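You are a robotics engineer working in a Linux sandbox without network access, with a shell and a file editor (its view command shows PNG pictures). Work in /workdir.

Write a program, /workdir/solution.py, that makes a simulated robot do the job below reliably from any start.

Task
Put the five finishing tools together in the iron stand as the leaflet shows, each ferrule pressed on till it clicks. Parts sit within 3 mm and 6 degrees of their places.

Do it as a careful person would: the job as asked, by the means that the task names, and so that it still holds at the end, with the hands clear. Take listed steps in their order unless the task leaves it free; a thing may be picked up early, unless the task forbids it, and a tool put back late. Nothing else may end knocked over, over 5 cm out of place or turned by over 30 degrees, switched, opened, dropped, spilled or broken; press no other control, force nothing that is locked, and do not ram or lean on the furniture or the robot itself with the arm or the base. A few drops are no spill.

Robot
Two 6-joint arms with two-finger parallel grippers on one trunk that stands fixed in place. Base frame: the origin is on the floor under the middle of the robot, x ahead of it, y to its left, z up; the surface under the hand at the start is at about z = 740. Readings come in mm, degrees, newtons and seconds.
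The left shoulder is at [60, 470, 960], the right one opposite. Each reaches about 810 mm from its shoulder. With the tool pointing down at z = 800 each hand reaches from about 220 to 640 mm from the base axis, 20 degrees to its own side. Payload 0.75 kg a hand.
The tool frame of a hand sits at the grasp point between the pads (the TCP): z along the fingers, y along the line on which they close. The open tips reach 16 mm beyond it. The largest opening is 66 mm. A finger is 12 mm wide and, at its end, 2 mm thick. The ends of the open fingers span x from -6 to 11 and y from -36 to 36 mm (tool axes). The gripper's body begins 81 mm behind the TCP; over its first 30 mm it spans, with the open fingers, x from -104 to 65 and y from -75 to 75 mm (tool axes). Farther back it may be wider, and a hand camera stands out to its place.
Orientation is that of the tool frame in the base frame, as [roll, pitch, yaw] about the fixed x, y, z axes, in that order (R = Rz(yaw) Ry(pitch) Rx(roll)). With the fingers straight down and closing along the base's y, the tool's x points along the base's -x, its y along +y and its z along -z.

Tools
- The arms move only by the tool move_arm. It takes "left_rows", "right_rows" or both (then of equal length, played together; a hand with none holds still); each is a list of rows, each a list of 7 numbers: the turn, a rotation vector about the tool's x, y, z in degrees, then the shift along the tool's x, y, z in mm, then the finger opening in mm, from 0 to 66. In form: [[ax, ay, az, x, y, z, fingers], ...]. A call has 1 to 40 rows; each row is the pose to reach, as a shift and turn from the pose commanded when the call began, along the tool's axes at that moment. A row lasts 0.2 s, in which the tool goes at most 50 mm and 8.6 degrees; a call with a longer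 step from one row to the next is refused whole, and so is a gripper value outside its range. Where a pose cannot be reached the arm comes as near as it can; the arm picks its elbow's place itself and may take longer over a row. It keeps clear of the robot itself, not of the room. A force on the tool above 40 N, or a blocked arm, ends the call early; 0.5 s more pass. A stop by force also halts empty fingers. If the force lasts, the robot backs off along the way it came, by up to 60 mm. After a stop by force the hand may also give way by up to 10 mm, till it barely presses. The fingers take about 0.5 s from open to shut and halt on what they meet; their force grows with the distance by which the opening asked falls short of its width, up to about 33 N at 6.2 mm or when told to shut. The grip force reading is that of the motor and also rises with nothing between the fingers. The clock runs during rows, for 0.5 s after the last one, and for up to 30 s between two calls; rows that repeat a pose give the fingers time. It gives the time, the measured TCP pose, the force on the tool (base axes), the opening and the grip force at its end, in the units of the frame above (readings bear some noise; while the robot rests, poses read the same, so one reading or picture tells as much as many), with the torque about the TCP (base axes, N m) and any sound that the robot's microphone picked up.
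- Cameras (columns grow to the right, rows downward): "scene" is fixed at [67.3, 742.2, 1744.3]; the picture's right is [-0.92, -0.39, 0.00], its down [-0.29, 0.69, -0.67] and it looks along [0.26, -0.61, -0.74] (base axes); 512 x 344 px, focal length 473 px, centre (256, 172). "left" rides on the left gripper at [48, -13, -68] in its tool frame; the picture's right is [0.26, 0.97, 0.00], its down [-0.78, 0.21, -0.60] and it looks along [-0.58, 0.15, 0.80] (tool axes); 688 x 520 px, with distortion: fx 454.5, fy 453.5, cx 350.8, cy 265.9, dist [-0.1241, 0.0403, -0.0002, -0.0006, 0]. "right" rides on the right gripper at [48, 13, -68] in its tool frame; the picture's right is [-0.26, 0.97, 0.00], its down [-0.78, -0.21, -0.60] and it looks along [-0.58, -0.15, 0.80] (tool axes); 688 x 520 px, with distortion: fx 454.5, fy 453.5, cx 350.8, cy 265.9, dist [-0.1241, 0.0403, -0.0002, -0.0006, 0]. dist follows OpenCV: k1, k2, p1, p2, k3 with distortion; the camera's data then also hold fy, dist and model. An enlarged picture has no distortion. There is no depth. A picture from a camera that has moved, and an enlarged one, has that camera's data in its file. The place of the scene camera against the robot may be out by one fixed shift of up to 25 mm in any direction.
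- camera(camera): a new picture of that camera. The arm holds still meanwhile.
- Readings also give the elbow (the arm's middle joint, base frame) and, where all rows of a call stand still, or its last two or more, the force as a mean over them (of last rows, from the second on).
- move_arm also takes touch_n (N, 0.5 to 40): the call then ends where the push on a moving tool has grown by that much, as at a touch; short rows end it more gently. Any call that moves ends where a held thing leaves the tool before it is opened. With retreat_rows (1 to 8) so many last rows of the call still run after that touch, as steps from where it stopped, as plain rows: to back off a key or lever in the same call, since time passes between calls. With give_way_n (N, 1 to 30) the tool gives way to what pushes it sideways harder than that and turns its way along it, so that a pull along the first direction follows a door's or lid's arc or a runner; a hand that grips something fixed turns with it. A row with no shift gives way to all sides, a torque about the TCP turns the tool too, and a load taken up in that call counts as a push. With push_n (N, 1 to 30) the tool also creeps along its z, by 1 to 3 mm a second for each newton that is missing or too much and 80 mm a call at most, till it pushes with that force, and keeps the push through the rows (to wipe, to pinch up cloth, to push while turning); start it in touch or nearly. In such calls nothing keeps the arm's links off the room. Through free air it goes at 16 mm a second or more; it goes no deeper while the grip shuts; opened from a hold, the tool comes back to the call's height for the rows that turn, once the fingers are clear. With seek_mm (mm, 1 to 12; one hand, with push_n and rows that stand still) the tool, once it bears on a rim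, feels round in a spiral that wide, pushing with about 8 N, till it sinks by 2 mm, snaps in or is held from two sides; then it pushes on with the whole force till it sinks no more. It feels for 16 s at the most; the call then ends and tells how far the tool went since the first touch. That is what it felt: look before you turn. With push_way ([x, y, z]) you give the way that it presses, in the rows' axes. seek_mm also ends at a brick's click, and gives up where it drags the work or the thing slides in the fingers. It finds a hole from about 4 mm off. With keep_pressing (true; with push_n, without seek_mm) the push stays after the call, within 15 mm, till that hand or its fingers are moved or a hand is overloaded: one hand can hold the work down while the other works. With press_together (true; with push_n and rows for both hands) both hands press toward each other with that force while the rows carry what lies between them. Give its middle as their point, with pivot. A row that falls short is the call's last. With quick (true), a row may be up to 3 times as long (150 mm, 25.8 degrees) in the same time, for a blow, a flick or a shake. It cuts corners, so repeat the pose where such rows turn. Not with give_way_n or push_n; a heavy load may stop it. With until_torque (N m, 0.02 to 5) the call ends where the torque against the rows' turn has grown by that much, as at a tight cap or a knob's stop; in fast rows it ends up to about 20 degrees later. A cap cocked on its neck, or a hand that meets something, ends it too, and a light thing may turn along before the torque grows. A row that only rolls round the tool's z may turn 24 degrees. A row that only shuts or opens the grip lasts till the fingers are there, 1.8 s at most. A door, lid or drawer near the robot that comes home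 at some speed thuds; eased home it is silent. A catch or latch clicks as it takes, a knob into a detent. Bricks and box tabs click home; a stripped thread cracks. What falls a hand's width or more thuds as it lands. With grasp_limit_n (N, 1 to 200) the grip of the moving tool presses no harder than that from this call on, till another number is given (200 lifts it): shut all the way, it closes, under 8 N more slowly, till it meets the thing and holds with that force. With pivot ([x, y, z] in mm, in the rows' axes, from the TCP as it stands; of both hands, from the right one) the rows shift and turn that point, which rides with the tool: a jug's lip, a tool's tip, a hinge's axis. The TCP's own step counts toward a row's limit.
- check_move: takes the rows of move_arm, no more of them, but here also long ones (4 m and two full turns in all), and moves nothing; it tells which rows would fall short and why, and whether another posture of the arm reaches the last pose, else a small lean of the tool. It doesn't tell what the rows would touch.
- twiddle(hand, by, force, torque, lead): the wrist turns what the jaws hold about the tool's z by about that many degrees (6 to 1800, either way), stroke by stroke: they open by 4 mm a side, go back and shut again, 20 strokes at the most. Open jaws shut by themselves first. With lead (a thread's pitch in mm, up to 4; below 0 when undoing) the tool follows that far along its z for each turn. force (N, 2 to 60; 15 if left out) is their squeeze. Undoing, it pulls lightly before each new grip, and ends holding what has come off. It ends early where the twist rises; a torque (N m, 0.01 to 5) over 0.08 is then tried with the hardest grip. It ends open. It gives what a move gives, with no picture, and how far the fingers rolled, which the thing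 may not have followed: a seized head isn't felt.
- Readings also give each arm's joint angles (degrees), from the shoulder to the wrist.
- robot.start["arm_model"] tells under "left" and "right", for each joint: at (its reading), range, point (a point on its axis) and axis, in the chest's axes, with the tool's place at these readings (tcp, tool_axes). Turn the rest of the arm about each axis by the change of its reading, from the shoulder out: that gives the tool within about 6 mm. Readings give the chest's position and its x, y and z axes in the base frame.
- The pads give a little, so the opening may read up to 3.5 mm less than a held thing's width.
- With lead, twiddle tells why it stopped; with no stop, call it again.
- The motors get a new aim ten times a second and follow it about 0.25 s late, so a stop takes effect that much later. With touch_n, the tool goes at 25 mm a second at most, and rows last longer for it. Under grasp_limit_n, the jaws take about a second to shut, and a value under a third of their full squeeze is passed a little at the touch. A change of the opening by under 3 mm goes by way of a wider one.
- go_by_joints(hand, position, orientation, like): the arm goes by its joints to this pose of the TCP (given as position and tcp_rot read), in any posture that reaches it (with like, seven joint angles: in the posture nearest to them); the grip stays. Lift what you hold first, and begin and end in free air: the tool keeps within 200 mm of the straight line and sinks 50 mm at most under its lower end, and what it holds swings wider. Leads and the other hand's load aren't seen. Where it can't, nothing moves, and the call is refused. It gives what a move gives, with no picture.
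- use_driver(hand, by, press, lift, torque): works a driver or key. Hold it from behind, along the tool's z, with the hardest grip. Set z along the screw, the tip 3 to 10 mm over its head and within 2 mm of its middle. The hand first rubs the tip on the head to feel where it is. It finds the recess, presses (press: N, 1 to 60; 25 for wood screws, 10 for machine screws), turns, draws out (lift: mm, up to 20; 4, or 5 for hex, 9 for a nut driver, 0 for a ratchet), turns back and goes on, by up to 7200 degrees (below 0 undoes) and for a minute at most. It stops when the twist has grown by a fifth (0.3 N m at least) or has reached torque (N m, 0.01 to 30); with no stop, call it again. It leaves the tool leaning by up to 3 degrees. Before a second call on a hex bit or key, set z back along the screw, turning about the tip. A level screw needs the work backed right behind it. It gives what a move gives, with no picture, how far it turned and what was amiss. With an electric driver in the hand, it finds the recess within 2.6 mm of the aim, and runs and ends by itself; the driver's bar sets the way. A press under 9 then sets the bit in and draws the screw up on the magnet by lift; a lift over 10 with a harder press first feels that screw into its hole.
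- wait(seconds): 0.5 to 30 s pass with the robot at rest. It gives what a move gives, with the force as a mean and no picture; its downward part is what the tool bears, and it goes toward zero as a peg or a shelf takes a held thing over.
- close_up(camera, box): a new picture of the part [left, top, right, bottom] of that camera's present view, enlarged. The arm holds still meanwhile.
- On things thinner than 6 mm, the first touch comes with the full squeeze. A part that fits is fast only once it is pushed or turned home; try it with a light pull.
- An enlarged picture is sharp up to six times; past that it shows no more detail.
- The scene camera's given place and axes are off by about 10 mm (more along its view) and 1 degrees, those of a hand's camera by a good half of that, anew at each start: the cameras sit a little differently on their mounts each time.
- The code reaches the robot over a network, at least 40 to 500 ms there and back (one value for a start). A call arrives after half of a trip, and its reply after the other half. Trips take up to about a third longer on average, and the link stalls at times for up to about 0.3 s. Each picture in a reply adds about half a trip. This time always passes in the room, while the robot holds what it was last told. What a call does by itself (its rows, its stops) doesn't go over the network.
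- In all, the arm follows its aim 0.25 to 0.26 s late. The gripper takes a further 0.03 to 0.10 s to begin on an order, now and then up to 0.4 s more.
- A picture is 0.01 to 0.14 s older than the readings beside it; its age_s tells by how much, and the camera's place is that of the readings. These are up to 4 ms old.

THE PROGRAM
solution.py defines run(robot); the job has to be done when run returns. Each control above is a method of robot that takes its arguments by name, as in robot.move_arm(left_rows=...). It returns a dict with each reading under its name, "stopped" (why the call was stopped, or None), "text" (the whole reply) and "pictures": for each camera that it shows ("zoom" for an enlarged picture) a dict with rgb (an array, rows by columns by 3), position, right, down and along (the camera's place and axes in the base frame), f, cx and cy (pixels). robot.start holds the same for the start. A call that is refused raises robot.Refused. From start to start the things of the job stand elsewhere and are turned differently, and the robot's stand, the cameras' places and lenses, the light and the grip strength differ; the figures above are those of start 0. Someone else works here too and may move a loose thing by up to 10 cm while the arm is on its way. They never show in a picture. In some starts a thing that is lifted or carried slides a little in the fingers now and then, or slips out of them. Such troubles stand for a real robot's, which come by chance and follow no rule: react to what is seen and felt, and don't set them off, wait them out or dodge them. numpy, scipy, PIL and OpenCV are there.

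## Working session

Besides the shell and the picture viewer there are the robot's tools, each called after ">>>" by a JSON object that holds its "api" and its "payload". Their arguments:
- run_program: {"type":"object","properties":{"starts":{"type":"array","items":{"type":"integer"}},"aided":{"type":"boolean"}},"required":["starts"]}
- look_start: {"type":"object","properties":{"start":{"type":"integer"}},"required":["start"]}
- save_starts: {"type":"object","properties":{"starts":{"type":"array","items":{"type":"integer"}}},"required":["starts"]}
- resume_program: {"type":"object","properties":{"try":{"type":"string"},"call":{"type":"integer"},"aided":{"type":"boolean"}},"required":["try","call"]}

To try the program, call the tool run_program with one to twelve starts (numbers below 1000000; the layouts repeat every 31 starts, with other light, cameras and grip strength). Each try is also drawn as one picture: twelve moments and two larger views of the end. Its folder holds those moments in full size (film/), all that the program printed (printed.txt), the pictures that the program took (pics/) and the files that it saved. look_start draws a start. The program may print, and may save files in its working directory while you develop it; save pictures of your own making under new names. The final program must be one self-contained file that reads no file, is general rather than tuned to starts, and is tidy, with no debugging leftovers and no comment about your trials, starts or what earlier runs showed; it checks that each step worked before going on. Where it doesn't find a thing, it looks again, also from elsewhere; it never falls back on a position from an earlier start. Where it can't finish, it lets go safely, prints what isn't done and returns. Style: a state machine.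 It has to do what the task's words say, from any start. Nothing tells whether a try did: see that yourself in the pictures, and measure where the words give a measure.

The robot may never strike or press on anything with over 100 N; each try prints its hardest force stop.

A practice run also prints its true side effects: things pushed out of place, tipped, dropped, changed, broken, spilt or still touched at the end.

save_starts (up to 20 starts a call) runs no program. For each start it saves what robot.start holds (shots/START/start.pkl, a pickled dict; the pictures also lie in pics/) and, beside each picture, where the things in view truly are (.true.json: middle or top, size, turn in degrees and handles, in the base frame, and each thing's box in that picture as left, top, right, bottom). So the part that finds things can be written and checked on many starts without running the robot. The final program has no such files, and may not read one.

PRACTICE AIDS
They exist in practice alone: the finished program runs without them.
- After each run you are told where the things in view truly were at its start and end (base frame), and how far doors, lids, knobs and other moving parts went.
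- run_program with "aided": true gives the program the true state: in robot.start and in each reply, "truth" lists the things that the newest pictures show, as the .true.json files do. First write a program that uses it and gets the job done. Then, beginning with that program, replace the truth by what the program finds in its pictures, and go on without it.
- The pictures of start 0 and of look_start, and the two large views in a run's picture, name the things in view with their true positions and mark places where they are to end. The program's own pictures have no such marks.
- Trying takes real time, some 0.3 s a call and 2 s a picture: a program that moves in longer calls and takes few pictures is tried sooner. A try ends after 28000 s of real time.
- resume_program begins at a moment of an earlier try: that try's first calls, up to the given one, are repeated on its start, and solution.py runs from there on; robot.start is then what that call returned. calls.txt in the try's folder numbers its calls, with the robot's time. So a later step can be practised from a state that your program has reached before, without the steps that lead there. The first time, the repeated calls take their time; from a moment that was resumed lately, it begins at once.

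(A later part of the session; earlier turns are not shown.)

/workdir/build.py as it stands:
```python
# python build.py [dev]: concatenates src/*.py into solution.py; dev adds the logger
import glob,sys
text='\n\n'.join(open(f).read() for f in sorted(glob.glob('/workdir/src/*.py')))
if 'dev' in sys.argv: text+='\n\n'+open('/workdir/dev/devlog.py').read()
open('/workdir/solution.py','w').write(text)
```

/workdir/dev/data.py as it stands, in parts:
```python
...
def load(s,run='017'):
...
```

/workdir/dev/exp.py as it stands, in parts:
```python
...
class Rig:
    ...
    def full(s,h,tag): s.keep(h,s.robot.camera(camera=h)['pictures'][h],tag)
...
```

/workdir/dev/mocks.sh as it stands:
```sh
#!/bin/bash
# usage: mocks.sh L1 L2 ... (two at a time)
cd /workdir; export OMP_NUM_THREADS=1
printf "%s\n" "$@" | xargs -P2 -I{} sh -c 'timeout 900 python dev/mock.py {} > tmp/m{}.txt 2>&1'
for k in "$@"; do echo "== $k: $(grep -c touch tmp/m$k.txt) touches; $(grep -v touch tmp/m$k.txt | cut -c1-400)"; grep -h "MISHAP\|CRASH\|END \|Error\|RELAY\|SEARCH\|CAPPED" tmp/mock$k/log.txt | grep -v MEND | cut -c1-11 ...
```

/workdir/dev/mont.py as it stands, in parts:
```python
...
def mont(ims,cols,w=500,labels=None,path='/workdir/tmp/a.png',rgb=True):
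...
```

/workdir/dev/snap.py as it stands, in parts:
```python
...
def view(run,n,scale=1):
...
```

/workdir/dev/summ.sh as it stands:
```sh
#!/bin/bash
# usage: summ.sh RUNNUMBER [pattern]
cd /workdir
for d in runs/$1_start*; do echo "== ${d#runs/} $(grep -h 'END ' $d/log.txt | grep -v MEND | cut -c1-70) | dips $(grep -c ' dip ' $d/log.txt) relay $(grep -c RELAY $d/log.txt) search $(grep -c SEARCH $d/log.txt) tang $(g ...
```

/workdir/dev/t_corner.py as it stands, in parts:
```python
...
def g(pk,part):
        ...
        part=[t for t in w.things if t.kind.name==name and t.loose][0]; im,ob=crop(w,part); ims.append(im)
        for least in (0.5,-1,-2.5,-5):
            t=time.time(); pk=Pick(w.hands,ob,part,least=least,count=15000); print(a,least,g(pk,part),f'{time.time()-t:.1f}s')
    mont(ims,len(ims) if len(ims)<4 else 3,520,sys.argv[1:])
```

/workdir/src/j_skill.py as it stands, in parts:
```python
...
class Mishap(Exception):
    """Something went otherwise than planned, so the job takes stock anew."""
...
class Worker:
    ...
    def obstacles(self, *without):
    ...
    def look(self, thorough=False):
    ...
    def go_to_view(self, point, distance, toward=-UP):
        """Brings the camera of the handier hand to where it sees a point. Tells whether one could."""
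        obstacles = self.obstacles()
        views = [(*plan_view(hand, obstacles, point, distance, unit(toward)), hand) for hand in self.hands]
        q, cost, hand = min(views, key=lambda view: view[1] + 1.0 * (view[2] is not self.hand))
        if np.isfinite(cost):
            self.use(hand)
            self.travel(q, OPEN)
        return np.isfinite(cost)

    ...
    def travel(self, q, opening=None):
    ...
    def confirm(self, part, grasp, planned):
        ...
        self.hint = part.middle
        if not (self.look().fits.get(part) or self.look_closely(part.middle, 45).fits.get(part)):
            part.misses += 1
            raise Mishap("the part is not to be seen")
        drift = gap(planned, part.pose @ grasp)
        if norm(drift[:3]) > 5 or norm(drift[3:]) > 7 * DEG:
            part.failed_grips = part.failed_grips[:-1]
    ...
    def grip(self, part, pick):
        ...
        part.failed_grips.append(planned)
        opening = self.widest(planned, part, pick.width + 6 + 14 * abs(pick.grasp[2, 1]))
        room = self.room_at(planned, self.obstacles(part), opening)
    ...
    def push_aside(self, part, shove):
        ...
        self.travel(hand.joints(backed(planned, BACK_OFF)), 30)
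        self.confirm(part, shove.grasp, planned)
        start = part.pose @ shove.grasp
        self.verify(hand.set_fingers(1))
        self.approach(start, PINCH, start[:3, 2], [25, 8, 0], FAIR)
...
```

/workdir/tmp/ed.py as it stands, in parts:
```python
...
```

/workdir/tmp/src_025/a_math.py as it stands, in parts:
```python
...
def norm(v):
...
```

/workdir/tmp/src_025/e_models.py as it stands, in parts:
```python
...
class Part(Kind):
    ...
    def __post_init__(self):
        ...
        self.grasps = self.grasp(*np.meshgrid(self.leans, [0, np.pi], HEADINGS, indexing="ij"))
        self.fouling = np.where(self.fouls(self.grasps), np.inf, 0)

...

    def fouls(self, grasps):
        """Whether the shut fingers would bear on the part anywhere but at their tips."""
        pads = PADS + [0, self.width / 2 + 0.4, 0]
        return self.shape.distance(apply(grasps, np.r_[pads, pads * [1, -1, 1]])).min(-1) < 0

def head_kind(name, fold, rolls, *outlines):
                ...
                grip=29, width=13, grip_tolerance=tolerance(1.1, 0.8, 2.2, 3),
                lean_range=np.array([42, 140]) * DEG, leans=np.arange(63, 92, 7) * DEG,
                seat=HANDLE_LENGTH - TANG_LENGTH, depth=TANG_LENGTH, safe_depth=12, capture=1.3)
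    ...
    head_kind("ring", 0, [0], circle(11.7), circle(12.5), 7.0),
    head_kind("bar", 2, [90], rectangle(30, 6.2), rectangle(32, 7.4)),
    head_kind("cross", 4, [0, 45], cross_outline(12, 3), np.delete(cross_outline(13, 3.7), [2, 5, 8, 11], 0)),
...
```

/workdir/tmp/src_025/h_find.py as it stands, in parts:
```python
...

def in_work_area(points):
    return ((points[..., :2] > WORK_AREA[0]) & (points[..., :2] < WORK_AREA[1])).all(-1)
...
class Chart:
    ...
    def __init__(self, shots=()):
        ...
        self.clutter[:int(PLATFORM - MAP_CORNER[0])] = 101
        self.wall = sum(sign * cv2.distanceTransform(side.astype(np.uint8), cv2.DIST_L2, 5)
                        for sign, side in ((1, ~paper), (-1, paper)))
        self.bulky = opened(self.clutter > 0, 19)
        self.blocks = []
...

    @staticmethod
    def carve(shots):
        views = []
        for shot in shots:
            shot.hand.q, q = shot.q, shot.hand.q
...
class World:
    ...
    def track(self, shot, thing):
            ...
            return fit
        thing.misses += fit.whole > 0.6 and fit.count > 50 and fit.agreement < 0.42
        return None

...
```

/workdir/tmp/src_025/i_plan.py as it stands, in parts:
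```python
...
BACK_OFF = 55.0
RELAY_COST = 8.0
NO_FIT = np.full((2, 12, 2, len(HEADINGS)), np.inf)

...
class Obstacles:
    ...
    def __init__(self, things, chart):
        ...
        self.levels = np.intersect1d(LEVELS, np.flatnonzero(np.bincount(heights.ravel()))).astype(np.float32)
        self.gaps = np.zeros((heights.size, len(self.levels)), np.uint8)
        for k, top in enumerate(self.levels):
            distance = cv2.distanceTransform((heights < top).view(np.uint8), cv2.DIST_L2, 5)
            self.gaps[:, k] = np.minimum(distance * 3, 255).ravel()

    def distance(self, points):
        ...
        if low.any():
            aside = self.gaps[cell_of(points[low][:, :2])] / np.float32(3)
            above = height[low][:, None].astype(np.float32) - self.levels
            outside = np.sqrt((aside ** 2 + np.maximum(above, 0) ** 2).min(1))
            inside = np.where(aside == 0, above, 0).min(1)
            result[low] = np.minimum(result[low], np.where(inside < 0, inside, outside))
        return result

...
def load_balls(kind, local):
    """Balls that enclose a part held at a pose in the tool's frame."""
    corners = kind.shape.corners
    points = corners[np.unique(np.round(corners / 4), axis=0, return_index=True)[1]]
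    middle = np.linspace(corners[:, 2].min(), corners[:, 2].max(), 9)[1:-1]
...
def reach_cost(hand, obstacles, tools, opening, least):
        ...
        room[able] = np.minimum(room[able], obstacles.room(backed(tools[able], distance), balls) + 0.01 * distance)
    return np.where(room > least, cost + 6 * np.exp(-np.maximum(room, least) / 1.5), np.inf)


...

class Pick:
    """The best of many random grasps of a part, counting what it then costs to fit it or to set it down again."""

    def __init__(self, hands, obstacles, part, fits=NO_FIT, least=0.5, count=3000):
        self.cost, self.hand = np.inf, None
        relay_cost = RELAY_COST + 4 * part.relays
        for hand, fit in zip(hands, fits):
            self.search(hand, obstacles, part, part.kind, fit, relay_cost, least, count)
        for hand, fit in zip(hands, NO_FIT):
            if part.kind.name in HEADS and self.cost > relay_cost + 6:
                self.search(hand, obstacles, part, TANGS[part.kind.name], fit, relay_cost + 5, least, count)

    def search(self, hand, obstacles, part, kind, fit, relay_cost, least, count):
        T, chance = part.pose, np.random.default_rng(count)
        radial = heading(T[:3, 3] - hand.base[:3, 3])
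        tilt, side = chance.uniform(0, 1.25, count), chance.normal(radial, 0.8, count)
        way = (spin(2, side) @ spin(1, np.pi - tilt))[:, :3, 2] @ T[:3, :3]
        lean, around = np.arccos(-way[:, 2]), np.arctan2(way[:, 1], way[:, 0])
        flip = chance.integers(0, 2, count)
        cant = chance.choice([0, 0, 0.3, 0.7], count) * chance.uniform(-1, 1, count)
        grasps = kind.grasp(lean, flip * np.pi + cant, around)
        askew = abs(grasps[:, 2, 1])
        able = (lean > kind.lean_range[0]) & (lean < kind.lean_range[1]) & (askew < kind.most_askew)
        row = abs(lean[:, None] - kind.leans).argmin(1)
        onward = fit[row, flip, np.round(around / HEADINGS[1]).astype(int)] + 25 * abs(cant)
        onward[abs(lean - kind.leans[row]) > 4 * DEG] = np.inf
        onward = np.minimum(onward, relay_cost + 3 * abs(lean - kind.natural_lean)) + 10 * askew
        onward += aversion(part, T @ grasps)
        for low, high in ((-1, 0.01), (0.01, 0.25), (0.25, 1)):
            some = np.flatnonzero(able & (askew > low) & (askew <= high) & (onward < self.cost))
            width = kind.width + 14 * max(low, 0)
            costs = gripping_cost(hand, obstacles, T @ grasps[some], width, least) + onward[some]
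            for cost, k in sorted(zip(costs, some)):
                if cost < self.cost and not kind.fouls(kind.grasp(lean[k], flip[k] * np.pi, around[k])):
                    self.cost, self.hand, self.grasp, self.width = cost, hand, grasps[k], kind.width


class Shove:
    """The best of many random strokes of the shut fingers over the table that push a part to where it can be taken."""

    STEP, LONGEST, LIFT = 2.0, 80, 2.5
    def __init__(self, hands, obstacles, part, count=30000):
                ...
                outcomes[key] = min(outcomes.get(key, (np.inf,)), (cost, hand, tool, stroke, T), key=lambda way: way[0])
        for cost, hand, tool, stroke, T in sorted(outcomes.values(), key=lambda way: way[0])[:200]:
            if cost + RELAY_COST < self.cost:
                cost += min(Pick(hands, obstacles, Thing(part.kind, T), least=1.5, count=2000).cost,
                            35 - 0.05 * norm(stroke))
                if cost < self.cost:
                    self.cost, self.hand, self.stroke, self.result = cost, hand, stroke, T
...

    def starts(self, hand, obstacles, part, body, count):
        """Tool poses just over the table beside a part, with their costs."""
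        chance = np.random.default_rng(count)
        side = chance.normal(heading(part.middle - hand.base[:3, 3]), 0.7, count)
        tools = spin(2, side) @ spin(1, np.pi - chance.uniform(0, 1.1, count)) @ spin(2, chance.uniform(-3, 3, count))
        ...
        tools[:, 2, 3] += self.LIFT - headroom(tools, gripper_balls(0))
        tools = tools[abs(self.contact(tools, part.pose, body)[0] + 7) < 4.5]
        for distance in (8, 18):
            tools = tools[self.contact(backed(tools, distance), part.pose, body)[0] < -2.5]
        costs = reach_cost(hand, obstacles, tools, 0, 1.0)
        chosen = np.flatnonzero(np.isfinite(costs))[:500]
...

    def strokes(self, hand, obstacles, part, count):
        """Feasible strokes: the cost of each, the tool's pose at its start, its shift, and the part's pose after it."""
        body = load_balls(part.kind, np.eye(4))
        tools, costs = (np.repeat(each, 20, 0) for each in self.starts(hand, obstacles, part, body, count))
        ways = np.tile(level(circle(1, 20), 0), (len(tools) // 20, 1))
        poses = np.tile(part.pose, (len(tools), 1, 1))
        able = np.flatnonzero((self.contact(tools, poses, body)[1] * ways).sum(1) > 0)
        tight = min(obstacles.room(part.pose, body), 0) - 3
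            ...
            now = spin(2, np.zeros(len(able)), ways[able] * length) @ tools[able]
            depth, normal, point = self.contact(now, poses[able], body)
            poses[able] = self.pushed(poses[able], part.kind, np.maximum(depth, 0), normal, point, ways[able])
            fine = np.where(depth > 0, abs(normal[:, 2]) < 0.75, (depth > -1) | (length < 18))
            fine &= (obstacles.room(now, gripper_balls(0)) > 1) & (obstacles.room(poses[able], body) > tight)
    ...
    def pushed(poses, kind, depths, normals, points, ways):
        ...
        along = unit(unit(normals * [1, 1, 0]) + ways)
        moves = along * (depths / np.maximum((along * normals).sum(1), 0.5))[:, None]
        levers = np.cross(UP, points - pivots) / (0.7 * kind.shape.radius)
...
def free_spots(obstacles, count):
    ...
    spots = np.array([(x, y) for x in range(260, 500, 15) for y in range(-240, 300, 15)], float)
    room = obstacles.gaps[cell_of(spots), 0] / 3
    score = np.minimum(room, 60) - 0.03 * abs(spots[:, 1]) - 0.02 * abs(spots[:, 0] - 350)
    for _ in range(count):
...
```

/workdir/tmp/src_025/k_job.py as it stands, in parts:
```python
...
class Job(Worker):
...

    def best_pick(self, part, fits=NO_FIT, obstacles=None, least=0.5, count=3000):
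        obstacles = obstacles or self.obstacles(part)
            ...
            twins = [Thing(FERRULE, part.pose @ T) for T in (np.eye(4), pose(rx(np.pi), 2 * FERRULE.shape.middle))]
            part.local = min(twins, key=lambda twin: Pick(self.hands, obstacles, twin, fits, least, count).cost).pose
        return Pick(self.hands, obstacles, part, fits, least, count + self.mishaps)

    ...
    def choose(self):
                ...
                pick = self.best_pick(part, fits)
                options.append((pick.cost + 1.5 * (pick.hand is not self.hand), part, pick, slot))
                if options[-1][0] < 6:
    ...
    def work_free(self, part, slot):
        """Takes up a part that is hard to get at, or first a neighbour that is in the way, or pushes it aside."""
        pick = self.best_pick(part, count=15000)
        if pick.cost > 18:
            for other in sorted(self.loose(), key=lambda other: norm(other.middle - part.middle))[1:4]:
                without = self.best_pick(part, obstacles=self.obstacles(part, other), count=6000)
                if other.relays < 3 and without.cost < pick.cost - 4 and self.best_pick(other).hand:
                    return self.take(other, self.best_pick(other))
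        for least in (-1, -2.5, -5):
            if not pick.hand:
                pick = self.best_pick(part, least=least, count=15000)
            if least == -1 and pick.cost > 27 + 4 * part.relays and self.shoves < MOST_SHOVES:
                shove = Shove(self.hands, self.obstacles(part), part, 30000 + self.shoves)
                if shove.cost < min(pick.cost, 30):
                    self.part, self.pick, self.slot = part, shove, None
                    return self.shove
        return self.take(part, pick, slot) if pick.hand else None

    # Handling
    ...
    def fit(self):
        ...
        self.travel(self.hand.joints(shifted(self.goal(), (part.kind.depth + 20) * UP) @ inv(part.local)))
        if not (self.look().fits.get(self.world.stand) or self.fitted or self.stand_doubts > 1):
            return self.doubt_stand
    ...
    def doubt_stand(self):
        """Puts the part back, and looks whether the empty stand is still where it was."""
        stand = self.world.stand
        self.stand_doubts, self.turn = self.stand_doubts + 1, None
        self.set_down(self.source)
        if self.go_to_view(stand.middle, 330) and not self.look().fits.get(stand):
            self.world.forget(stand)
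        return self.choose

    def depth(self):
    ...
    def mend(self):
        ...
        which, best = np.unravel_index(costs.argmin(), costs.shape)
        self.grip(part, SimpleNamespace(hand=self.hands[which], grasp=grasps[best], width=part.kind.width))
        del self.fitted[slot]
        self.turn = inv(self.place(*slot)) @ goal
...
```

View /workdir/tmp/a.png

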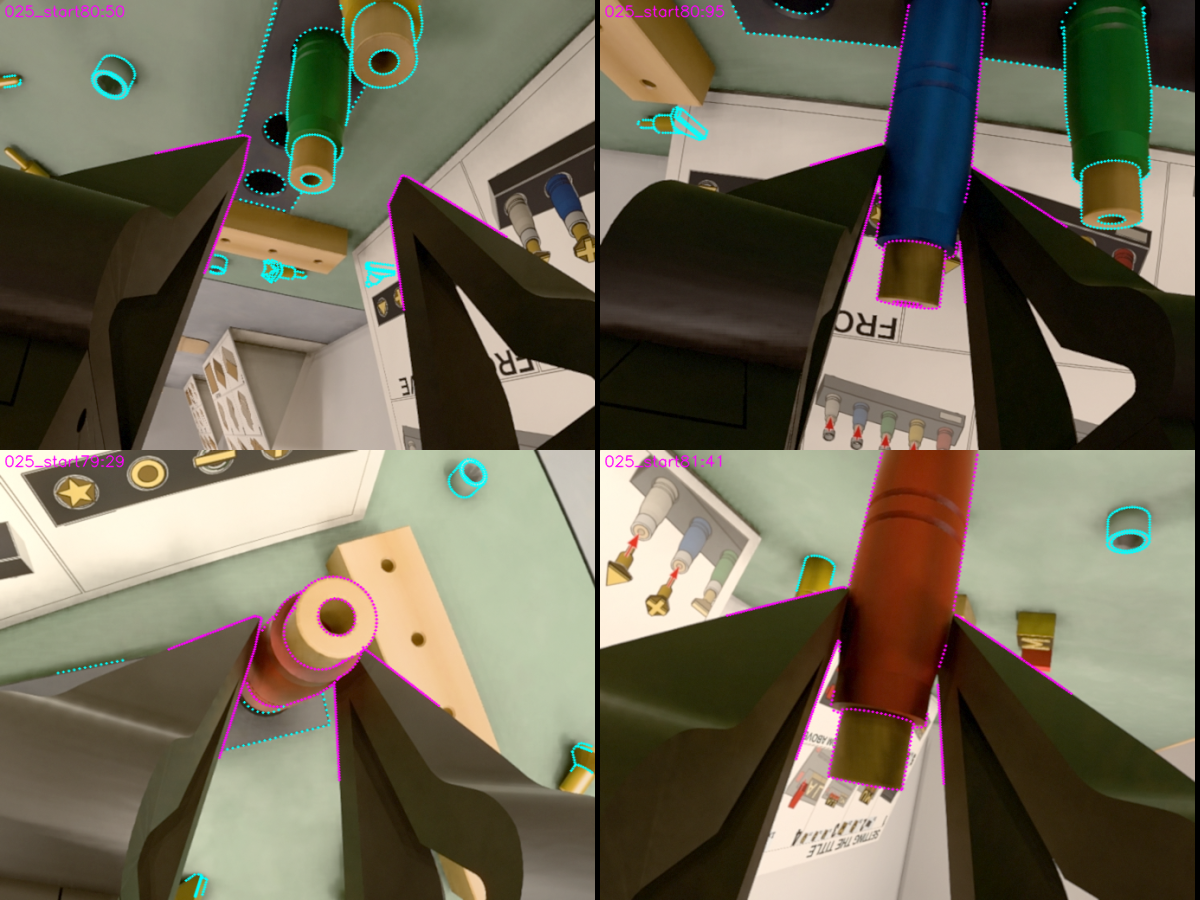

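```bash
cd /workdir && python - <<'E'
import sys,re
sys.path.insert(0,'tmp')
from ed import ed
s=open('src/i_plan.py').read()
a=s.index('class Pick:'); b=s.index('class Shove:')
s=s[:a]+'''class Pick:
    """The best grasp of a part, counting what it then costs to fit it or to set it down again.
    It is sought at random, and in a tight place ever more closely round the best finds."""

    def __init__(self, hands, obstacles, part, fits=NO_FIT, count=3000):
        self.cost, self.obstacles, self.part = np.inf, obstacles, part
        relay_cost = RELAY_COST + 4 * part.relays
        for hand, fit in zip(hands, fits):
            self.search(hand, part.kind, fit, relay_cost, count)
        for hand, fit in zip(hands, NO_FIT):
            if part.kind.name in HEADS and self.cost > relay_cost + 6:
                self.search(hand, TANGS[part.kind.name], fit, relay_cost + 5, count)

    def search(self, hand, kind, fit, relay_cost, count):
        T, chance = self.part.pose, np.random.default_rng(count)
        tilt, side = chance.uniform(0, 1.25, count), chance.normal(heading(T[:3, 3] - hand.base[:3, 3]), 0.8, count)
        way = (spin(2, side) @ spin(1, np.pi - tilt))[:, :3, 2] @ T[:3, :3]
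        cant = chance.choice([0, 0, 0.3, 0.7], count) * chance.uniform(-1, 1, count)
        roll = chance.integers(0, 2, count) * np.pi + cant
        angles = np.c_[np.arccos(-way[:, 2]), roll, np.arctan2(way[:, 1], way[:, 0])]
        for blur in (12, 8, 5, 3, 0):
            best = self.best_of(angles, hand, kind, fit, relay_cost)
            if self.cost < relay_cost + 2 or not len(best):
                break
            angles = chance.normal(best.repeat(50, 0), blur * DEG)

    def best_of(self, angles, hand, kind, fit, relay_cost):
        """Keeps the best of some grasps, each given by its lean, roll and heading, and tells the few best."""
        lean, roll, around = angles.T
        flip, cant = (np.cos(roll) < 0).astype(int), wrap(roll, np.pi)
        grasps = kind.grasp(lean, roll, around)
        tools, askew = self.part.pose @ grasps, abs(grasps[:, 2, 1])
        row = abs(lean[:, None] - kind.leans).argmin(1)
        onward = fit[row, flip, np.round(around / HEADINGS[1]).astype(int) % len(HEADINGS)] + 25 * abs(cant)
        onward[abs(lean - kind.leans[row]) > 4 * DEG] = np.inf
        onward = np.minimum(onward, relay_cost + 3 * abs(lean - kind.natural_lean)) + 10 * askew
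        onward += aversion(self.part, tools)
        able = (lean > kind.lean_range[0]) & (lean < kind.lean_range[1]) & (askew < kind.most_askew)
        spans, costs = kind.width + 3.5 * np.digitize(askew, [0.08, 0.3]), np.full(len(angles), np.inf)
        for span in np.unique(spans):
            some = np.flatnonzero(able & (spans == span) & (onward < min(self.cost, costs.min() + 3)))
            least = max(-10, 0.5 - self.cost / 12)
            costs[some] = gripping_cost(hand, self.obstacles, tools[some], span, least) + onward[some]
            some = some[costs[some].argsort()]
            some, costs[some[150:]] = some[:150], np.inf
            square = kind.grasp(lean[some], flip[some] * np.pi, around[some])
            costs[some[kind.fouls(square, kind.width + 0.8) | kind.fouls(grasps[some], span + 4)]] = np.inf
        best = costs.argsort()[:12]
        k = best[0]
        if costs[k] < self.cost:
            self.cost, self.hand, self.grasp, self.width, self.span = costs[k], hand, grasps[k], kind.width, spans[k]
        return angles[best[np.isfinite(costs[best])]]


'''+s[b:]
open('src/i_plan.py','w').write(s)
ed('i_plan.py',
"""RELAY_COST = 8.0
""","""RELAY_COST, HOPELESS = 8.0, 85.0
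""",
"""        self.gaps = np.zeros((heights.size, len(self.levels)), np.uint8)
        for k, top in enumerate(self.levels):
            distance = cv2.distanceTransform((heights < top).view(np.uint8), cv2.DIST_L2, 5)
            self.gaps[:, k] = np.minimum(distance * 3, 255).ravel()
""","""        self.gaps = np.zeros((heights.size, len(self.levels)), np.float16)
        for k, top in enumerate(self.levels):
            self.gaps[:, k] = signed_distance(heights >= top).ravel()
""",
"""            aside = self.gaps[cell_of(points[low][:, :2])] / np.float32(3)
            above = height[low][:, None].astype(np.float32) - self.levels
            outside = np.sqrt((aside ** 2 + np.maximum(above, 0) ** 2).min(1))
            inside = np.where(aside == 0, above, 0).min(1)
            result[low] = np.minimum(result[low], np.where(inside < 0, inside, outside))
""","""            aside = self.gaps[cell_of(points[low][:, :2])].astype(np.float32)
            above = height[low][:, None].astype(np.float32) - self.levels
            outside = np.sqrt((np.maximum(aside, 0) ** 2 + np.maximum(above, 0) ** 2).min(1))
            result[low] = np.minimum(result[low], outside + np.maximum(aside, above).min(1, initial=0))
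""",
"""    corners = kind.shape.corners
    points =""","""    corners = np.concatenate([step for piece in kind.shape.pieces
                              for step in np.linspace(piece, np.roll(piece, 1, 0), 7)])
    points =""",
"""    return np.where(room > least, cost + 6 * np.exp(-np.maximum(room, least) / 1.5), np.inf)
""","""    tightness = 6 * np.exp(-np.maximum(room, 0.5) / 1.5) + 12 * np.maximum(0.5 - room, 0)
    return np.where(room > least, cost + tightness, np.inf)
""",
"""    room = obstacles.gaps[cell_of(spots), 0] / 3
""","""    room = obstacles.gaps[cell_of(spots), 0].astype(float)
""",
"""        self.cost, self.hand = np.inf, None
        outcomes = {}
        for hand in hands:
            for cost, tool, stroke, T in self.strokes(hand, obstacles, part, count):
""","""        self.cost, self.obstacles, self.part = np.inf, obstacles, part
        self.body = load_balls(part.kind, np.eye(4))
        outcomes = {}
        for hand in hands:
            for cost, tool, stroke, T in self.strokes(hand, count):
""",
"""        for cost, hand, tool, stroke, T in sorted(outcomes.values(), key=lambda way: way[0])[:200]:
            if cost + RELAY_COST < self.cost:
                cost += min(Pick(hands, obstacles, Thing(part.kind, T), least=1.5, count=2000).cost,
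                            35 - 0.05 * norm(stroke))
""","""        for cost, hand, tool, stroke, T in sorted(outcomes.values(), key=lambda way: way[0])[:150]:
            cost += 0.4 * self.scatter(tool, stroke) if cost + RELAY_COST < self.cost else np.inf
            if cost + RELAY_COST < self.cost:
                cost += min(Pick(hands, obstacles, Thing(part.kind, T), count=1500).cost, 30 - 0.1 * norm(stroke))
""",
"""    def starts(self, hand, obstacles, part, body, count):
        \"\"\"Tool poses just over the table beside a part, with their costs.\"\"\"
        chance = np.random.default_rng(count)
""","""    def starts(self, hand, count):
        \"\"\"Tool poses just over the table beside the part, with their costs.\"\"\"
        part, chance = self.part, np.random.default_rng(count)
""",
"self.contact(tools, part.pose, body)[0] + 7","self.contact(tools, part.pose)[0] + 7",
"self.contact(backed(tools, distance), part.pose, body)","self.contact(backed(tools, distance), part.pose)",
"reach_cost(hand, obstacles, tools, 0, 1.0)","reach_cost(hand, self.obstacles, tools, 0, 1.0)",
"def strokes(self, hand, obstacles, part, count):","def strokes(self, hand, count):",
"""        body = load_balls(part.kind, np.eye(4))
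        tools, costs = (np.repeat(each, 20, 0) for each in self.starts(hand, obstacles, part, body, count))
""","""        part, body, obstacles = self.part, self.body, self.obstacles
        tools, costs = (np.repeat(each, 20, 0) for each in self.starts(hand, count))
""",
"self.contact(tools, poses, body)[1]","self.contact(tools, poses)[1]",
"""            depth, normal, point = self.contact(now, poses[able], body)
            poses[able] = self.pushed(poses[able], part.kind, np.maximum(depth, 0), normal, point, ways[able])
""","""            depth, normal, point = self.contact(now, poses[able])
            poses[able] = self.pushed(poses[able], depth, normal, point, ways[able])
""",
"""    @staticmethod
    def contact(tools, poses, body):
        \"\"\"How deep the shut fingers reach into a part's balls, and the normal and the place of that touch.\"\"\"
        centres""","""    def scatter(self, tool, stroke):
        \"\"\"By how many mm the outcomes of a stroke differ if the part lies a little to one side or the other.\"\"\"
        way, corners = unit(stroke), self.part.kind.shape.corners
        poses = np.array([shifted(self.part.pose, aside * np.cross(UP, way)) for aside in (-2.5, 2.5)])
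        for length in np.arange(0, norm(stroke), self.STEP) + self.STEP:
            poses = self.pushed(poses, *self.contact(np.array([shifted(tool, way * length)] * 2), poses), way)
        return max(norm(apply(poses[0], corners) - apply(poses[1], corners)).max() - 8, 0)

    def contact(self, tools, poses):
        \"\"\"How deep the shut fingers reach into the part's balls, and the normal and the place of that touch.\"\"\"
        body = self.body
        centres""",
"""    @staticmethod
    def pushed(poses, kind, depths, normals, points, ways):
        \"\"\"How parts slide and turn on the table as fingers that hardly slip push them out of their way.\"\"\"
""","""    def pushed(self, poses, depths, normals, points, ways):
        \"\"\"How the part slides and turns on the table as fingers that hardly slip push it out of their way.\"\"\"
        kind = self.part.kind
""",
"moves = along * (depths / np","moves = along * (np.maximum(depths, 0) / np",
)
ed('h_find.py',
"""def in_work_area(points):""","""def signed_distance(mask):
    outside, inside = (cv2.distanceTransform(side.astype(np.uint8), cv2.DIST_L2, 5) for side in (~mask, mask))
    return np.minimum(outside, 500) - np.maximum(inside - 1, 0)


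def in_work_area(points):""",
"""        self.wall = sum(sign * cv2.distanceTransform(side.astype(np.uint8), cv2.DIST_L2, 5)
                        for sign, side in ((1, ~paper), (-1, paper)))
""","""        self.wall = signed_distance(paper)
""",
"""        thing.misses += fit.whole > 0.6 and fit.count > 50 and fit.agreement < 0.42
""","""        covered = thing.loose and thing.hits > 1 and fit.shares["table"] < 0.3
        thing.misses += fit.whole > 0.6 and fit.count > 50 and fit.agreement < 0.42 and not covered
""")
ed('e_models.py',
"self.fouls(self.grasps), np.inf","self.fouls(self.grasps, self.width + 0.8), np.inf",
"""    def fouls(self, grasps):
        \"\"\"Whether the shut fingers would bear on the part anywhere but at their tips.\"\"\"
        pads = PADS + [0, self.width / 2 + 0.4, 0]
""","""    def fouls(self, grasps, opening):
        \"\"\"Whether the fingers' inner faces would meet the part at an opening.\"\"\"
        pads = PADS + [0, opening / 2, 0]
""")
ed('j_skill.py',
"pick.width + 6 + 14 * abs(pick.grasp[2, 1]))","pick.span + 6)",
"""        self.confirm(part, shove.grasp, planned)
        start = part.pose @ shove.grasp
""","""        self.look()
        start = part.pose @ shove.grasp
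        if part.misses or norm(gap(planned, start)[:3]) > 5:
            raise Mishap("the part has moved")
""",
"""        views = [(*plan_view(hand, obstacles, point, distance, unit(toward)), hand) for hand in self.hands]
""","""        hands = [self.hand] if self.hand.load else self.hands
        views = [(*plan_view(hand, obstacles, point, distance, unit(toward)), hand) for hand in hands]
""",
"            self.travel(q, OPEN)\n","            self.travel(q, None if hand.load else OPEN)\n")
ed('k_job.py',
"""obstacles=None, least=0.5, count=3000):""","""obstacles=None, count=3000):""",
"Pick(self.hands, obstacles, twin, fits, least, count)","Pick(self.hands, obstacles, twin, fits, count)",
"Pick(self.hands, obstacles, part, fits, least, count + self.mishaps)","Pick(self.hands, obstacles, part, fits, count + self.mishaps)",
"options.append((pick.cost + 1.5 * (pick.hand is not self.hand), part, pick, slot))","options.append((pick.cost + 1.5 * (pick.hand is not self.hand), part, pick, slot))",
"""        pick = self.best_pick(part, count=15000)
        if pick.cost > 18:
            for other in sorted(self.loose(), key=lambda other: norm(other.middle - part.middle))[1:4]:
                without = self.best_pick(part, obstacles=self.obstacles(part, other), count=6000)
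                if other.relays < 3 and without.cost < pick.cost - 4 and self.best_pick(other).hand:
                    return self.take(other, self.best_pick(other))
        for least in (-1, -2.5, -5):
            if not pick.hand:
                pick = self.best_pick(part, least=least, count=15000)
            if least == -1 and pick.cost > 27 + 4 * part.relays and self.shoves < MOST_SHOVES:
                shove = Shove(self.hands, self.obstacles(part), part, 30000 + self.shoves)
                if shove.cost < min(pick.cost, 30):
                    self.part, self.pick, self.slot = part, shove, None
                    return self.shove
        return self.take(part, pick, slot) if pick.hand else None
""","""        pick = self.best_pick(part, count=12000)
        hardship = pick.cost - 4 * part.relays
        for other in sorted(self.loose(), key=lambda other: norm(other.middle - part.middle))[1:4]:
            if hardship > 18 and other.relays < 3 and norm(other.middle - part.middle) < 140:
                without = self.best_pick(part, obstacles=self.obstacles(part, other), count=12000)
                if without.cost < min(pick.cost - 5, 35) and self.best_pick(other).cost < min(pick.cost, 35):
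                    return self.take(other, self.best_pick(other))
        if hardship + 2 * len(part.failed_grips) > 25 and self.shoves < MOST_SHOVES:
            shove = Shove(self.hands, self.obstacles(part), part, 30000 + self.shoves)
            if shove.cost < hardship - 3:
                self.part, self.pick, self.slot = part, shove, None
                return self.shove
        return self.take(part, pick, slot) if pick.cost < HOPELESS else None
""",
"""        if not (self.look().fits.get(self.world.stand) or self.fitted or self.stand_doubts > 1):""",
"""        if not (self.look().fits.get(self.world.stand) or self.fitted or self.stand_doubts):""",
"""        \"\"\"Puts the part back, and looks whether the empty stand is still where it was.\"\"\"
        stand = self.world.stand
        self.stand_doubts, self.turn = self.stand_doubts + 1, None
        self.set_down(self.source)
        if self.go_to_view(stand.middle, 330) and not self.look().fits.get(stand):
            self.world.forget(stand)
        return self.choose
""","""        \"\"\"Looks whether the empty stand is still where it was. If not, puts the part back and finds it anew.\"\"\"
        stand = self.world.stand
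        self.stand_doubts += 1
        for aside in (-70, 70):
            if self.go_to_view(stand.middle + [aside, 0, 0], 360) and self.look().fits.get(stand):
                return self.fit
        self.turn = None
        self.set_down(self.source)
        self.world.forget(stand)
        return self.choose
""",
"""        self.grip(part, SimpleNamespace(hand=self.hands[which], grasp=grasps[best], width=part.kind.width))
""","""        width = part.kind.width
        self.grip(part, SimpleNamespace(hand=self.hands[which], grasp=grasps[best], width=width, span=width))
""")
ed('i_plan.py',"self.cost, self.obstacles, self.part = np.inf, obstacles, part\n        relay_cost","self.cost, self.hand, self.obstacles, self.part = np.inf, None, obstacles, part\n        relay_cost")
s=open('dev/t_corner.py').read()
s=s.replace("for least in (0.5,-1,-2.5,-5):","for least in (3000,3001,12000):").replace("least=least,count=15000","count=least")
open('dev/t_corner.py','w').write(s)
E
cat src/a_math.py | grep -n "def wrap" -A3; grep -n "def distance" -A8 src/b_shape.py; python build.py dev; OMP_NUM_THREADS=1 python dev/t_corner.py 025_start63:41:bar 025_start63:149:bar 025_start63:179:bar 025_start66:28:ring 025_start64:26:bar 025_start80:26:triangle; OMP_NUM_THREADS=1 python dev/t_corner2.py | tail -6
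```

```text
98:def wrap(angle, period=2 * np.pi):
99-    return (angle + period / 2) % period - period / 2
100-
101-
85:    def distance(self, points):
86-        """A lower bound of the distance of points (shape frame) from the shape; negative inside."""
87-        return np.min([(points @ planes[:, :3].T + planes[:, 3]).max(-1) for planes in self.hulls], axis=0)
025_start63:41:bar 3000 right 35.7 w13 lean 46 askew 5 z [ 0.75 -0.32 -0.58] y [-0.64 -0.57 -0.52] 0.2s
025_start63:41:bar 3001 right 13.6 w13 lean 43 askew 0 z [ 0.36 -0.36 -0.86] y [ 0.89 -0.14  0.43] 0.1s
025_start63:41:bar 12000 right 15.0 w13 lean 43 askew 5 z [ 0.35 -0.35 -0.87] y [ 0.85 -0.27  0.45] 0.4s
025_start63:149:bar 3000 right 33.4 w6 lean 57 askew -2 z [ 0.50 -0.39 -0.77] y [ 0.22  0.92 -0.32] 1.3s
025_start63:149:bar 3001 right 33.4 w6 lean 57 askew -4 z [ 0.50 -0.39 -0.77] y [ 0.26  0.92 -0.29] 1.2s
025_start63:149:bar 12000 right 33.4 w6 lean 57 askew -4 z [ 0.51 -0.39 -0.77] y [ 0.26  0.92 -0.30] 2.3s
025_start63:179:bar 3000 right 61.6 w13 lean 58 askew -2 z [ 0.40 -0.41 -0.82] y [ 0.44  0.87 -0.22] 0.9s
025_start63:179:bar 3001 right 60.2 w13 lean 58 askew -4 z [ 0.40 -0.44 -0.81] y [ 0.47  0.85 -0.23] 1.1s
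025_start63:179:bar 12000 right 54.5 w13 lean 61 askew 4 z [ 0.38 -0.37 -0.84] y [-0.48 -0.86  0.16] 2.0s
025_start66:28:ring 3000 right 47.5 w13 lean 65 askew 2 z [ 0.29  0.07 -0.95] y [ 0.49  0.84  0.21] 0.9s
025_start66:28:ring 3001 right 46.3 w13 lean 66 askew 3 z [ 0.29  0.07 -0.96] y [ 0.49  0.85  0.21] 0.9s
025_start66:28:ring 12000 right 46.1 w13 lean 64 askew 0 z [ 0.31  0.04 -0.95] y [ 0.53  0.82  0.21] 1.8s
3000 right 64.3 w13 lean 43 askew -1 z [ 0.74 -0.28 -0.62] y [-0.67 -0.46 -0.59]
6000 right 68.2 w13 lean 43 askew 1 z [ 0.73 -0.28 -0.62] y [-0.67 -0.48 -0.57]
15000 right 26.8 w6 lean 44 askew -3 z [ 0.57 -0.37 -0.74] y [-0.81 -0.10 -0.58]
15001 right 36.9 w13 lean 43 askew 0 z [ 0.35 -0.36 -0.86] y [ 0.89 -0.16  0.43]
15002 right 17.4 w13 lean 43 askew -8 z [ 0.35 -0.36 -0.86] y [ 0.93  0.03  0.37]
60000 right 16.2 w13 lean 42 askew -6 z [ 0.38 -0.35 -0.86] y [ 0.92  0.03  0.40]Traceback (most recent call last):
  File "/workdir/dev/t_corner.py", line 23, in <module>
    part=[t for t in w.things if t.kind.name==name and t.loose][0]; im,ob=crop(w,part); ims.append(im)
         ~~~~~~~~~~~~~~~~~~~~~~~~~~~~~~~~~~~~~~~~~~~~~~~~~~~~~~^^^
IndexError: list index out of range
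```

```bash
cd /workdir && python - <<'E'
import sys,re
sys.path.insert(0,'tmp')
from ed import ed
ed('i_plan.py',"""        best = costs.argsort()[:12]
        k = best[0]
""","""        order = costs.argsort()
        k = order[0]
""","""        return angles[best[np.isfinite(costs[best])]]
""","""        best = order[np.sort(np.unique(np.round(angles[order] / apart), axis=0, return_index=True)[1])[:16]]
        return angles[best[np.isfinite(costs[best])]]
""",
"""        for blur in (12, 8, 5, 3, 0):
            best = self.best_of(angles, hand, kind, fit, relay_cost)
""","""        for blur in np.array([12, 8, 5, 3, 1]) * DEG:
            best = self.best_of(angles, 2 * blur, hand, kind, fit, relay_cost)
""","chance.normal(best.repeat(50, 0), blur * DEG)","chance.normal(best.repeat(60, 0), blur)",
"def best_of(self, angles, hand, kind, fit, relay_cost):","def best_of(self, angles, apart, hand, kind, fit, relay_cost):",
"each given by its lean, roll and heading, and tells the few best.","each given by its lean, roll and heading. Tells good ones that lie apart.")
E
cat > dev/t_lean.py <<'E'
import sys; sys.path.insert(0,'/workdir/dev')
from t_corner import *
w,h,d=load('025_start63',149,True); w.digest(h,d); ob=Obstacles([t for t in w.things if t.kind is STAND],w.chart)
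for name in ('bar','ring','triangle'):
  for K in (HEADS,TANGS):
    k=K[name]; out=[]
    for lean in (25,30,35,38,42,46,135,140,145):
        for flip in (0,1):
            G=k.grasp(np.array(lean*DEG),np.array(flip*np.pi),np.array(0. if name!='triangle' else 30*DEG))
            for ar in (0,90,30):
                G=k.grasp(np.array(lean*DEG),np.array(flip*np.pi),np.array(ar*DEG))
                if not k.fouls(G,k.width+.8): break
            else: out.append(f'{lean}{"f"*flip}:foul'); continue
            c,r=plan_relay(w.hands,w.hands[1],ob,ob,HEADS[name],G,NO_FIT[:,:len(k.leans)]*1 if 0 else [np.zeros(k.grasps.shape[:3])]*2); out.append(f'{lean}{"f"*flip}@{ar}:{c:.0f}')
    print(name,k.width,' '.join(out))
E
export OMP_NUM_THREADS=1; python dev/t_corner.py 025_start63:41:bar; python dev/t_corner2.py | tail -6; python dev/t_lean.py; cat dev/t_shove.py
```

```text
025_start63:41:bar 3000 right 35.7 w13 lean 46 askew 4 z [ 0.75 -0.31 -0.58] y [-0.64 -0.55 -0.53] 0.4s
025_start63:41:bar 3001 right 13.6 w13 lean 43 askew 0 z [ 0.36 -0.36 -0.86] y [ 0.89 -0.14  0.43] 0.2s
025_start63:41:bar 12000 right 15.0 w13 lean 43 askew 5 z [ 0.35 -0.35 -0.87] y [ 0.85 -0.27  0.45] 0.5s
3000 right 68.2 w13 lean 43 askew 0 z [ 0.74 -0.28 -0.61] y [-0.66 -0.47 -0.58]
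6000 right 72.4 w13 lean 48 askew 0 z [ 0.78 -0.32 -0.53] y [-0.61 -0.53 -0.58]
15000 right 26.8 w6 lean 44 askew -3 z [ 0.57 -0.37 -0.74] y [-0.81 -0.10 -0.58]
15001 right 36.9 w13 lean 43 askew 0 z [ 0.35 -0.36 -0.86] y [ 0.89 -0.16  0.43]
15002 right 26.2 w13 lean 43 askew 0 z [ 0.37 -0.36 -0.86] y [ 0.89 -0.13  0.44]
60000 right 18.7 w13 lean 42 askew -9 z [ 0.33 -0.34 -0.88] y [ 0.94  0.02  0.35]
bar 13 25@0:inf 25f@0:inf 30@0:inf 30f@0:inf 35@0:inf 35f@0:inf 38@0:inf 38f@0:inf 42@0:inf 42f@0:inf 46@0:inf 46f@0:inf 135@0:inf 135f@0:inf 140@0:inf 140f@0:inf 145@0:inf 145f@0:inf
bar 5.9 25@0:inf 25f:foul 30:foul 30f:foul 35:foul 35f:foul 38:foul 38f:foul 42:foul 42f:foul 46:foul 46f@0:inf 135@0:inf 135f@0:inf 140@0:inf 140f@0:inf 145@0:inf 145f@0:inf
ring 13 25:foul 25f:foul 30:foul 30f:foul 35:foul 35f:foul 38:foul 38f:foul 42:foul 42f:foul 46:foul 46f@0:0 135@0:inf 135f@0:inf 140@0:inf 140f@0:inf 145@0:inf 145f@0:inf
ring 5.9 25@0:inf 25f:foul 30:foul 30f:foul 35:foul 35f:foul 38:foul 38f:foul 42:foul 42f:foul 46:foul 46f@0:inf 135@0:inf 135f@0:inf 140@0:inf 140f@0:inf 145@0:inf 145f@0:inf
triangle 13 25@0:inf 25f@90:inf 30@90:inf 30f@30:inf 35@90:inf 35f@30:1 38@30:inf 38f@30:1 42@30:1 42f@0:inf 46@30:1 46f@0:inf 135@0:inf 135f@0:inf 140@0:inf 140f@0:inf 145@0:inf 145f@0:inf
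triangle 5.9 25@0:inf 25f:foul 30:foul 30f:foul 35:foul 35f:foul 38:foul 38f:foul 42:foul 42f:foul 46:foul 46f@0:inf 135@0:inf 135f@0:inf 140@0:inf 140f@0:inf 145@0:inf 145f@0:inf
import sys,time; sys.path.insert(0,'/workdir/dev')
from replay import *; from top import top
from t_chart import survey
ims=[]
for a in sys.argv[1:]:
    run,name=a.split(':'); j=job(run); w,shots=survey(run); j.world.chart=Chart(shots)
    part=[t for t in j.world.things if t.name==name][0]; ob=j.obstacles(part)
    print(a,part.middle,'pick',j.best_pick(part,count=10000).cost); t=time.time(); s=Shove(j.hands,ob,part)
    print(f' {time.time()-t:.1f}s cost {s.cost:.1f}')
    if not s.hand: continue
    T=part.pose@s.grasp; print(' ',s.hand.side,'tilt',np.arccos(-T[2,2])/DEG,'stroke',s.stroke,'move',gap(part.pose,s.result)/[1,1,1,DEG,DEG,DEG],'then pick',Pick(j.hands,ob,Thing(part.kind,s.result)).cost)
    tip=np.concatenate([finger_rings(k)[1] for k in(1,-1)]); mid=np.concatenate([np.linspace(*finger_rings(k),3)[1] for k in(1,-1)])
    ex=[apply(s.result,p) for p in part.kind.shape.pieces[:3]]+[apply(T,tip),apply(T,mid),apply(T,tip)+s.stroke]; x,y=part.middle[:2]
    ims.append(top(j.world,(x-90,x+90,y-120,y+120),3,ex))
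mont(ims,min(3,len(ims)),600,sys.argv[1:])
```

```bash
cd /workdir && python - <<'E'
import sys,re
sys.path.insert(0,'tmp')
from ed import ed
ed('e_models.py','head_kind("bar", 2, [90],','head_kind("bar", 2, [90, 0],',"np.array([42, 140])","np.array([30, 140])")
ed('i_plan.py',"""        onward[abs(lean - kind.leans[row]) > 4 * DEG] = np.inf
        onward = np.minimum(onward, relay_cost + 3 * abs(lean - kind.natural_lean)) + 10 * askew
        onward += aversion(self.part, tools)
""","""        relay = relay_cost + 3 * abs(lean - kind.natural_lean)
        direct = (abs(lean - kind.leans[row]) < 4 * DEG) & (onward < relay)
        onward = np.where(direct, onward, relay) + 10 * askew + aversion(self.part, tools)
""","""            costs[some[kind.fouls(square, kind.width + 0.8) | kind.fouls(grasps[some], span + 4)]] = np.inf
""","""            costs[some[kind.fouls(square, kind.width + 0.8) | kind.fouls(grasps[some], span + 4)]] = np.inf
            costs[some] += 25 * ~(direct[some] | restable(kind, square))
""","""class Pick:""","""def restable(kind, grasps):
    \"\"\"Whether a part that is held so can be set down without the gripper meeting the table.\"\"\"
    rests = np.concatenate([alike(kind, rest)[::1 if kind.fold else 4] for rest in kind.rests[:-1]])
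    return headroom(rests[:, None] @ grasps, gripper_balls(kind.width - 1)).max(0) > -1.3


class Pick:""")
E
cat > dev/t_shove.py <<'E'
import sys,time; sys.path.insert(0,'/workdir/dev')
from t_corner import *; from top import top
ims=[]
for a in sys.argv[1:]:
    run,n,name=a.split(':'); w,h,d=load(run,n,True); w.digest(h,d)
    part=[t for t in w.things if t.kind.name==name and t.loose][0]; ob=Obstacles([t for t in w.things if t is not part and not t.holder],w.chart)
    print(a,part.middle,'pick',g(Pick(w.hands,ob,part,count=12000),part)); t=time.time(); s=Shove(w.hands,ob,part)
    print(f' {time.time()-t:.1f}s cost {s.cost:.1f}')
    if s.cost>99: continue
    T=part.pose@s.grasp; print(' ',s.hand.side,'tilt',round(np.arccos(-T[2,2])/DEG),'stroke',s.stroke,'move',np.round(gap(part.pose,s.result)/[1,1,1,DEG,DEG,DEG]),'scatter',round(s.scatter(T,s.stroke)),'then pick',round(Pick(w.hands,ob,Thing(part.kind,s.result)).cost,1))
    tip=np.concatenate([finger_rings(k)[1] for k in(1,-1)]); mid=np.concatenate([np.linspace(*finger_rings(k),3)[1] for k in(1,-1)])
    ex=[apply(s.result,p) for p in part.kind.shape.pieces[:3]]+[apply(T,tip),apply(T,mid),apply(T,tip)+s.stroke]; x,y=part.middle[:2]
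    ims.append(top(w,(x-90,x+90,y-100,y+100),2,ex))
mont(ims,min(4,len(ims)),400,sys.argv[1:])
E
export OMP_NUM_THREADS=1; python dev/t_corner2.py | tail -6; grep -m1 -B3 SHOVE runs/025_start64/log.txt | cut -c1-60; python dev/t_shove.py 025_start63:149:bar 025_start63:179:bar 025_start66:28:ring 025_start80:24:triangle
```

```text
3000 right 15.7 w13 lean 35 askew 10 z [ 0.32 -0.21 -0.92] y [-0.94 -0.01 -0.33]
6000 right 15.7 w13 lean 35 askew 10 z [ 0.32 -0.22 -0.92] y [-0.95 -0.01 -0.33]
15000 right 15.8 w13 lean 41 askew -5 z [ 0.40 -0.34 -0.85] y [ 0.91  0.04  0.41]
15001 right 15.8 w13 lean 41 askew -5 z [ 0.41 -0.34 -0.85] y [ 0.91  0.03  0.42]
15002 right 15.8 w13 lean 35 askew 10 z [ 0.31 -0.21 -0.93] y [-0.95 -0.01 -0.32]
60000 right 15.8 w13 lean 35 askew 10 z [ 0.32 -0.21 -0.92] y [-0.95 -0.02 -0.32]
[41 t90 c39]  pic24 wide r stan:0.73/0.2 yell:0.64/0.2 tria:
[41 t90 c41] FIND_STAND 
[41 t90 c41] CHOOSE 
[41 t90 c58] SHOVE bar[ 573.1 -123.1  746.1] right cost 13.4
025_start63:149:bar [ 564.19 -148.40  746.04] pick right 33.6 w6 lean 58 askew -3 z [ 0.48 -0.39 -0.78] y [ 0.25  0.92 -0.30]
 32.6s cost 14.3
  right tilt 11 stroke [-60.00   0.00   0.00] move [-52.00  38.00   0.00  -0.00   0.00  53.00] scatter 0 then pick 9.2
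025_start63:179:bar [ 559.84 -150.78  746.88] pick right 55.4 w13 lean 61 askew 4 z [ 0.37 -0.39 -0.84] y [-0.47 -0.86  0.19]
 12.5s cost 12.0
  right tilt 10 stroke [-57.06  18.54   0.00] move [-37.00  48.00   0.00  -0.00   0.00  51.00] scatter 0 then pick 8.2
025_start66:28:ring [530.99 -28.61 747.78] pick right 46.1 w13 lean 64 askew 0 z [ 0.31  0.04 -0.95] y [ 0.53  0.82  0.21]
 46.9s cost 18.1
  right tilt 25 stroke [-78.00   0.00   0.00] move [-58.00  -2.00   0.00  -0.00  -0.00   9.00] scatter 2 then pick 11.4
025_start80:24:triangle [561.25 -41.92 750.05] pick right 21.3 w6 lean 115 askew 4 z [-0.01  0.47 -0.88] y [ 0.99  0.09  0.04]
 30.3s cost 23.8
  right tilt 22 stroke [  3.71  11.41   0.00] move [ 2.00  8.00  0.00 -0.00  0.00  2.00] scatter 0 then pick 20.8
```

View /workdir/tmp/a.png

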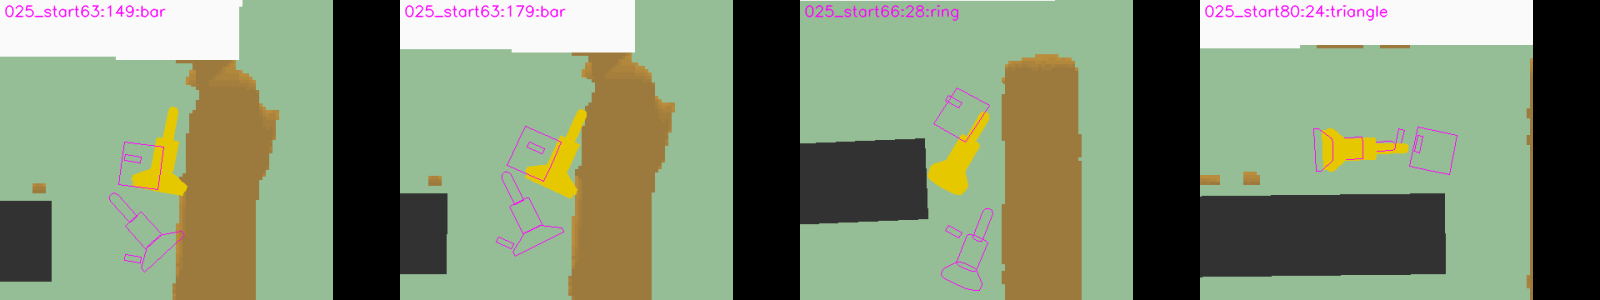

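```bash
cd /workdir && python build.py dev; awk 'length>120' src/*.py; (time timeout 570 dev/mocks.sh 4 27) 2>&1 | cut -c1-330
```

```text
== 4: 33 touches; /workdir/solution.py:1596: RuntimeWarning: overflow encountered in cast
  self.gaps[:, k] = signed_distance(heights >= top).ravel()
4 calls 837 red[-100, 0, 10] star[-100, 0, 80] yellow[-50, 0, 10] ring[-50, 0, 80] green[0, 0, 10] bar[0, 0, 80] blue[50, 0, 10] cross[50, 0, 80] white[100, 0, 10] triangle[100, 0, 80] ferrule[-50, 0, 87] ferrule[50, 0, 87] ferrule[-100, 0, 87] ferrule[0, 0, 87] ferrule[100, 0, 87]
[42 t42 c42] SEARCH ["the yellow tool's handle", "the red tool's ferrule", "the yellow tool's ferrule", "the g
[523 t523 c169] RELAY 
[554 t554 c179] RELAY 
[615 t615 c193] MISHAP grip the part has moved
[731 t731 c219] RELAY 
[837 t837 c241] END real 4 min, rss 251 MB
== 27: 0 touches; /workdir/solution.py:1596: RuntimeWarning: overflow encountered in cast
  self.gaps[:, k] = signed_distance(heights >= top).ravel()
27 calls 842 red[-100, 0, 10] star[-100, 0, 80] yellow[-50, 0, 10] ring[-50, 0, 80] green[0, 0, 10] bar[0, 0, 80] blue[50, 0, 10] cross[50, 0, 80] white[100, 0, 10] triangle[100, 0, 80] ferrule[-50, 0, 87] ferrule[-100, 0, 87] ferrule[0, 0, 87] ferrule[100, 0, 87] ferrule[50, 0, 87]
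[39 t39 c41] SEARCH ["the red tool's ferrule", "the yellow tool's ferrule", "the green tool's ferrule", "the b
[56 t56 c50] RELAY 
[86 t86 c59] RELAY 
[112 t112 c67] RELAY 
[647 t647 c179] RELAY 
[764 t764 c211] RELAY 
[842 t842 c237] END real 4 min, rss 276 MB

real	4m16.342s
user	7m55.113s
sys	0m3.377s
```

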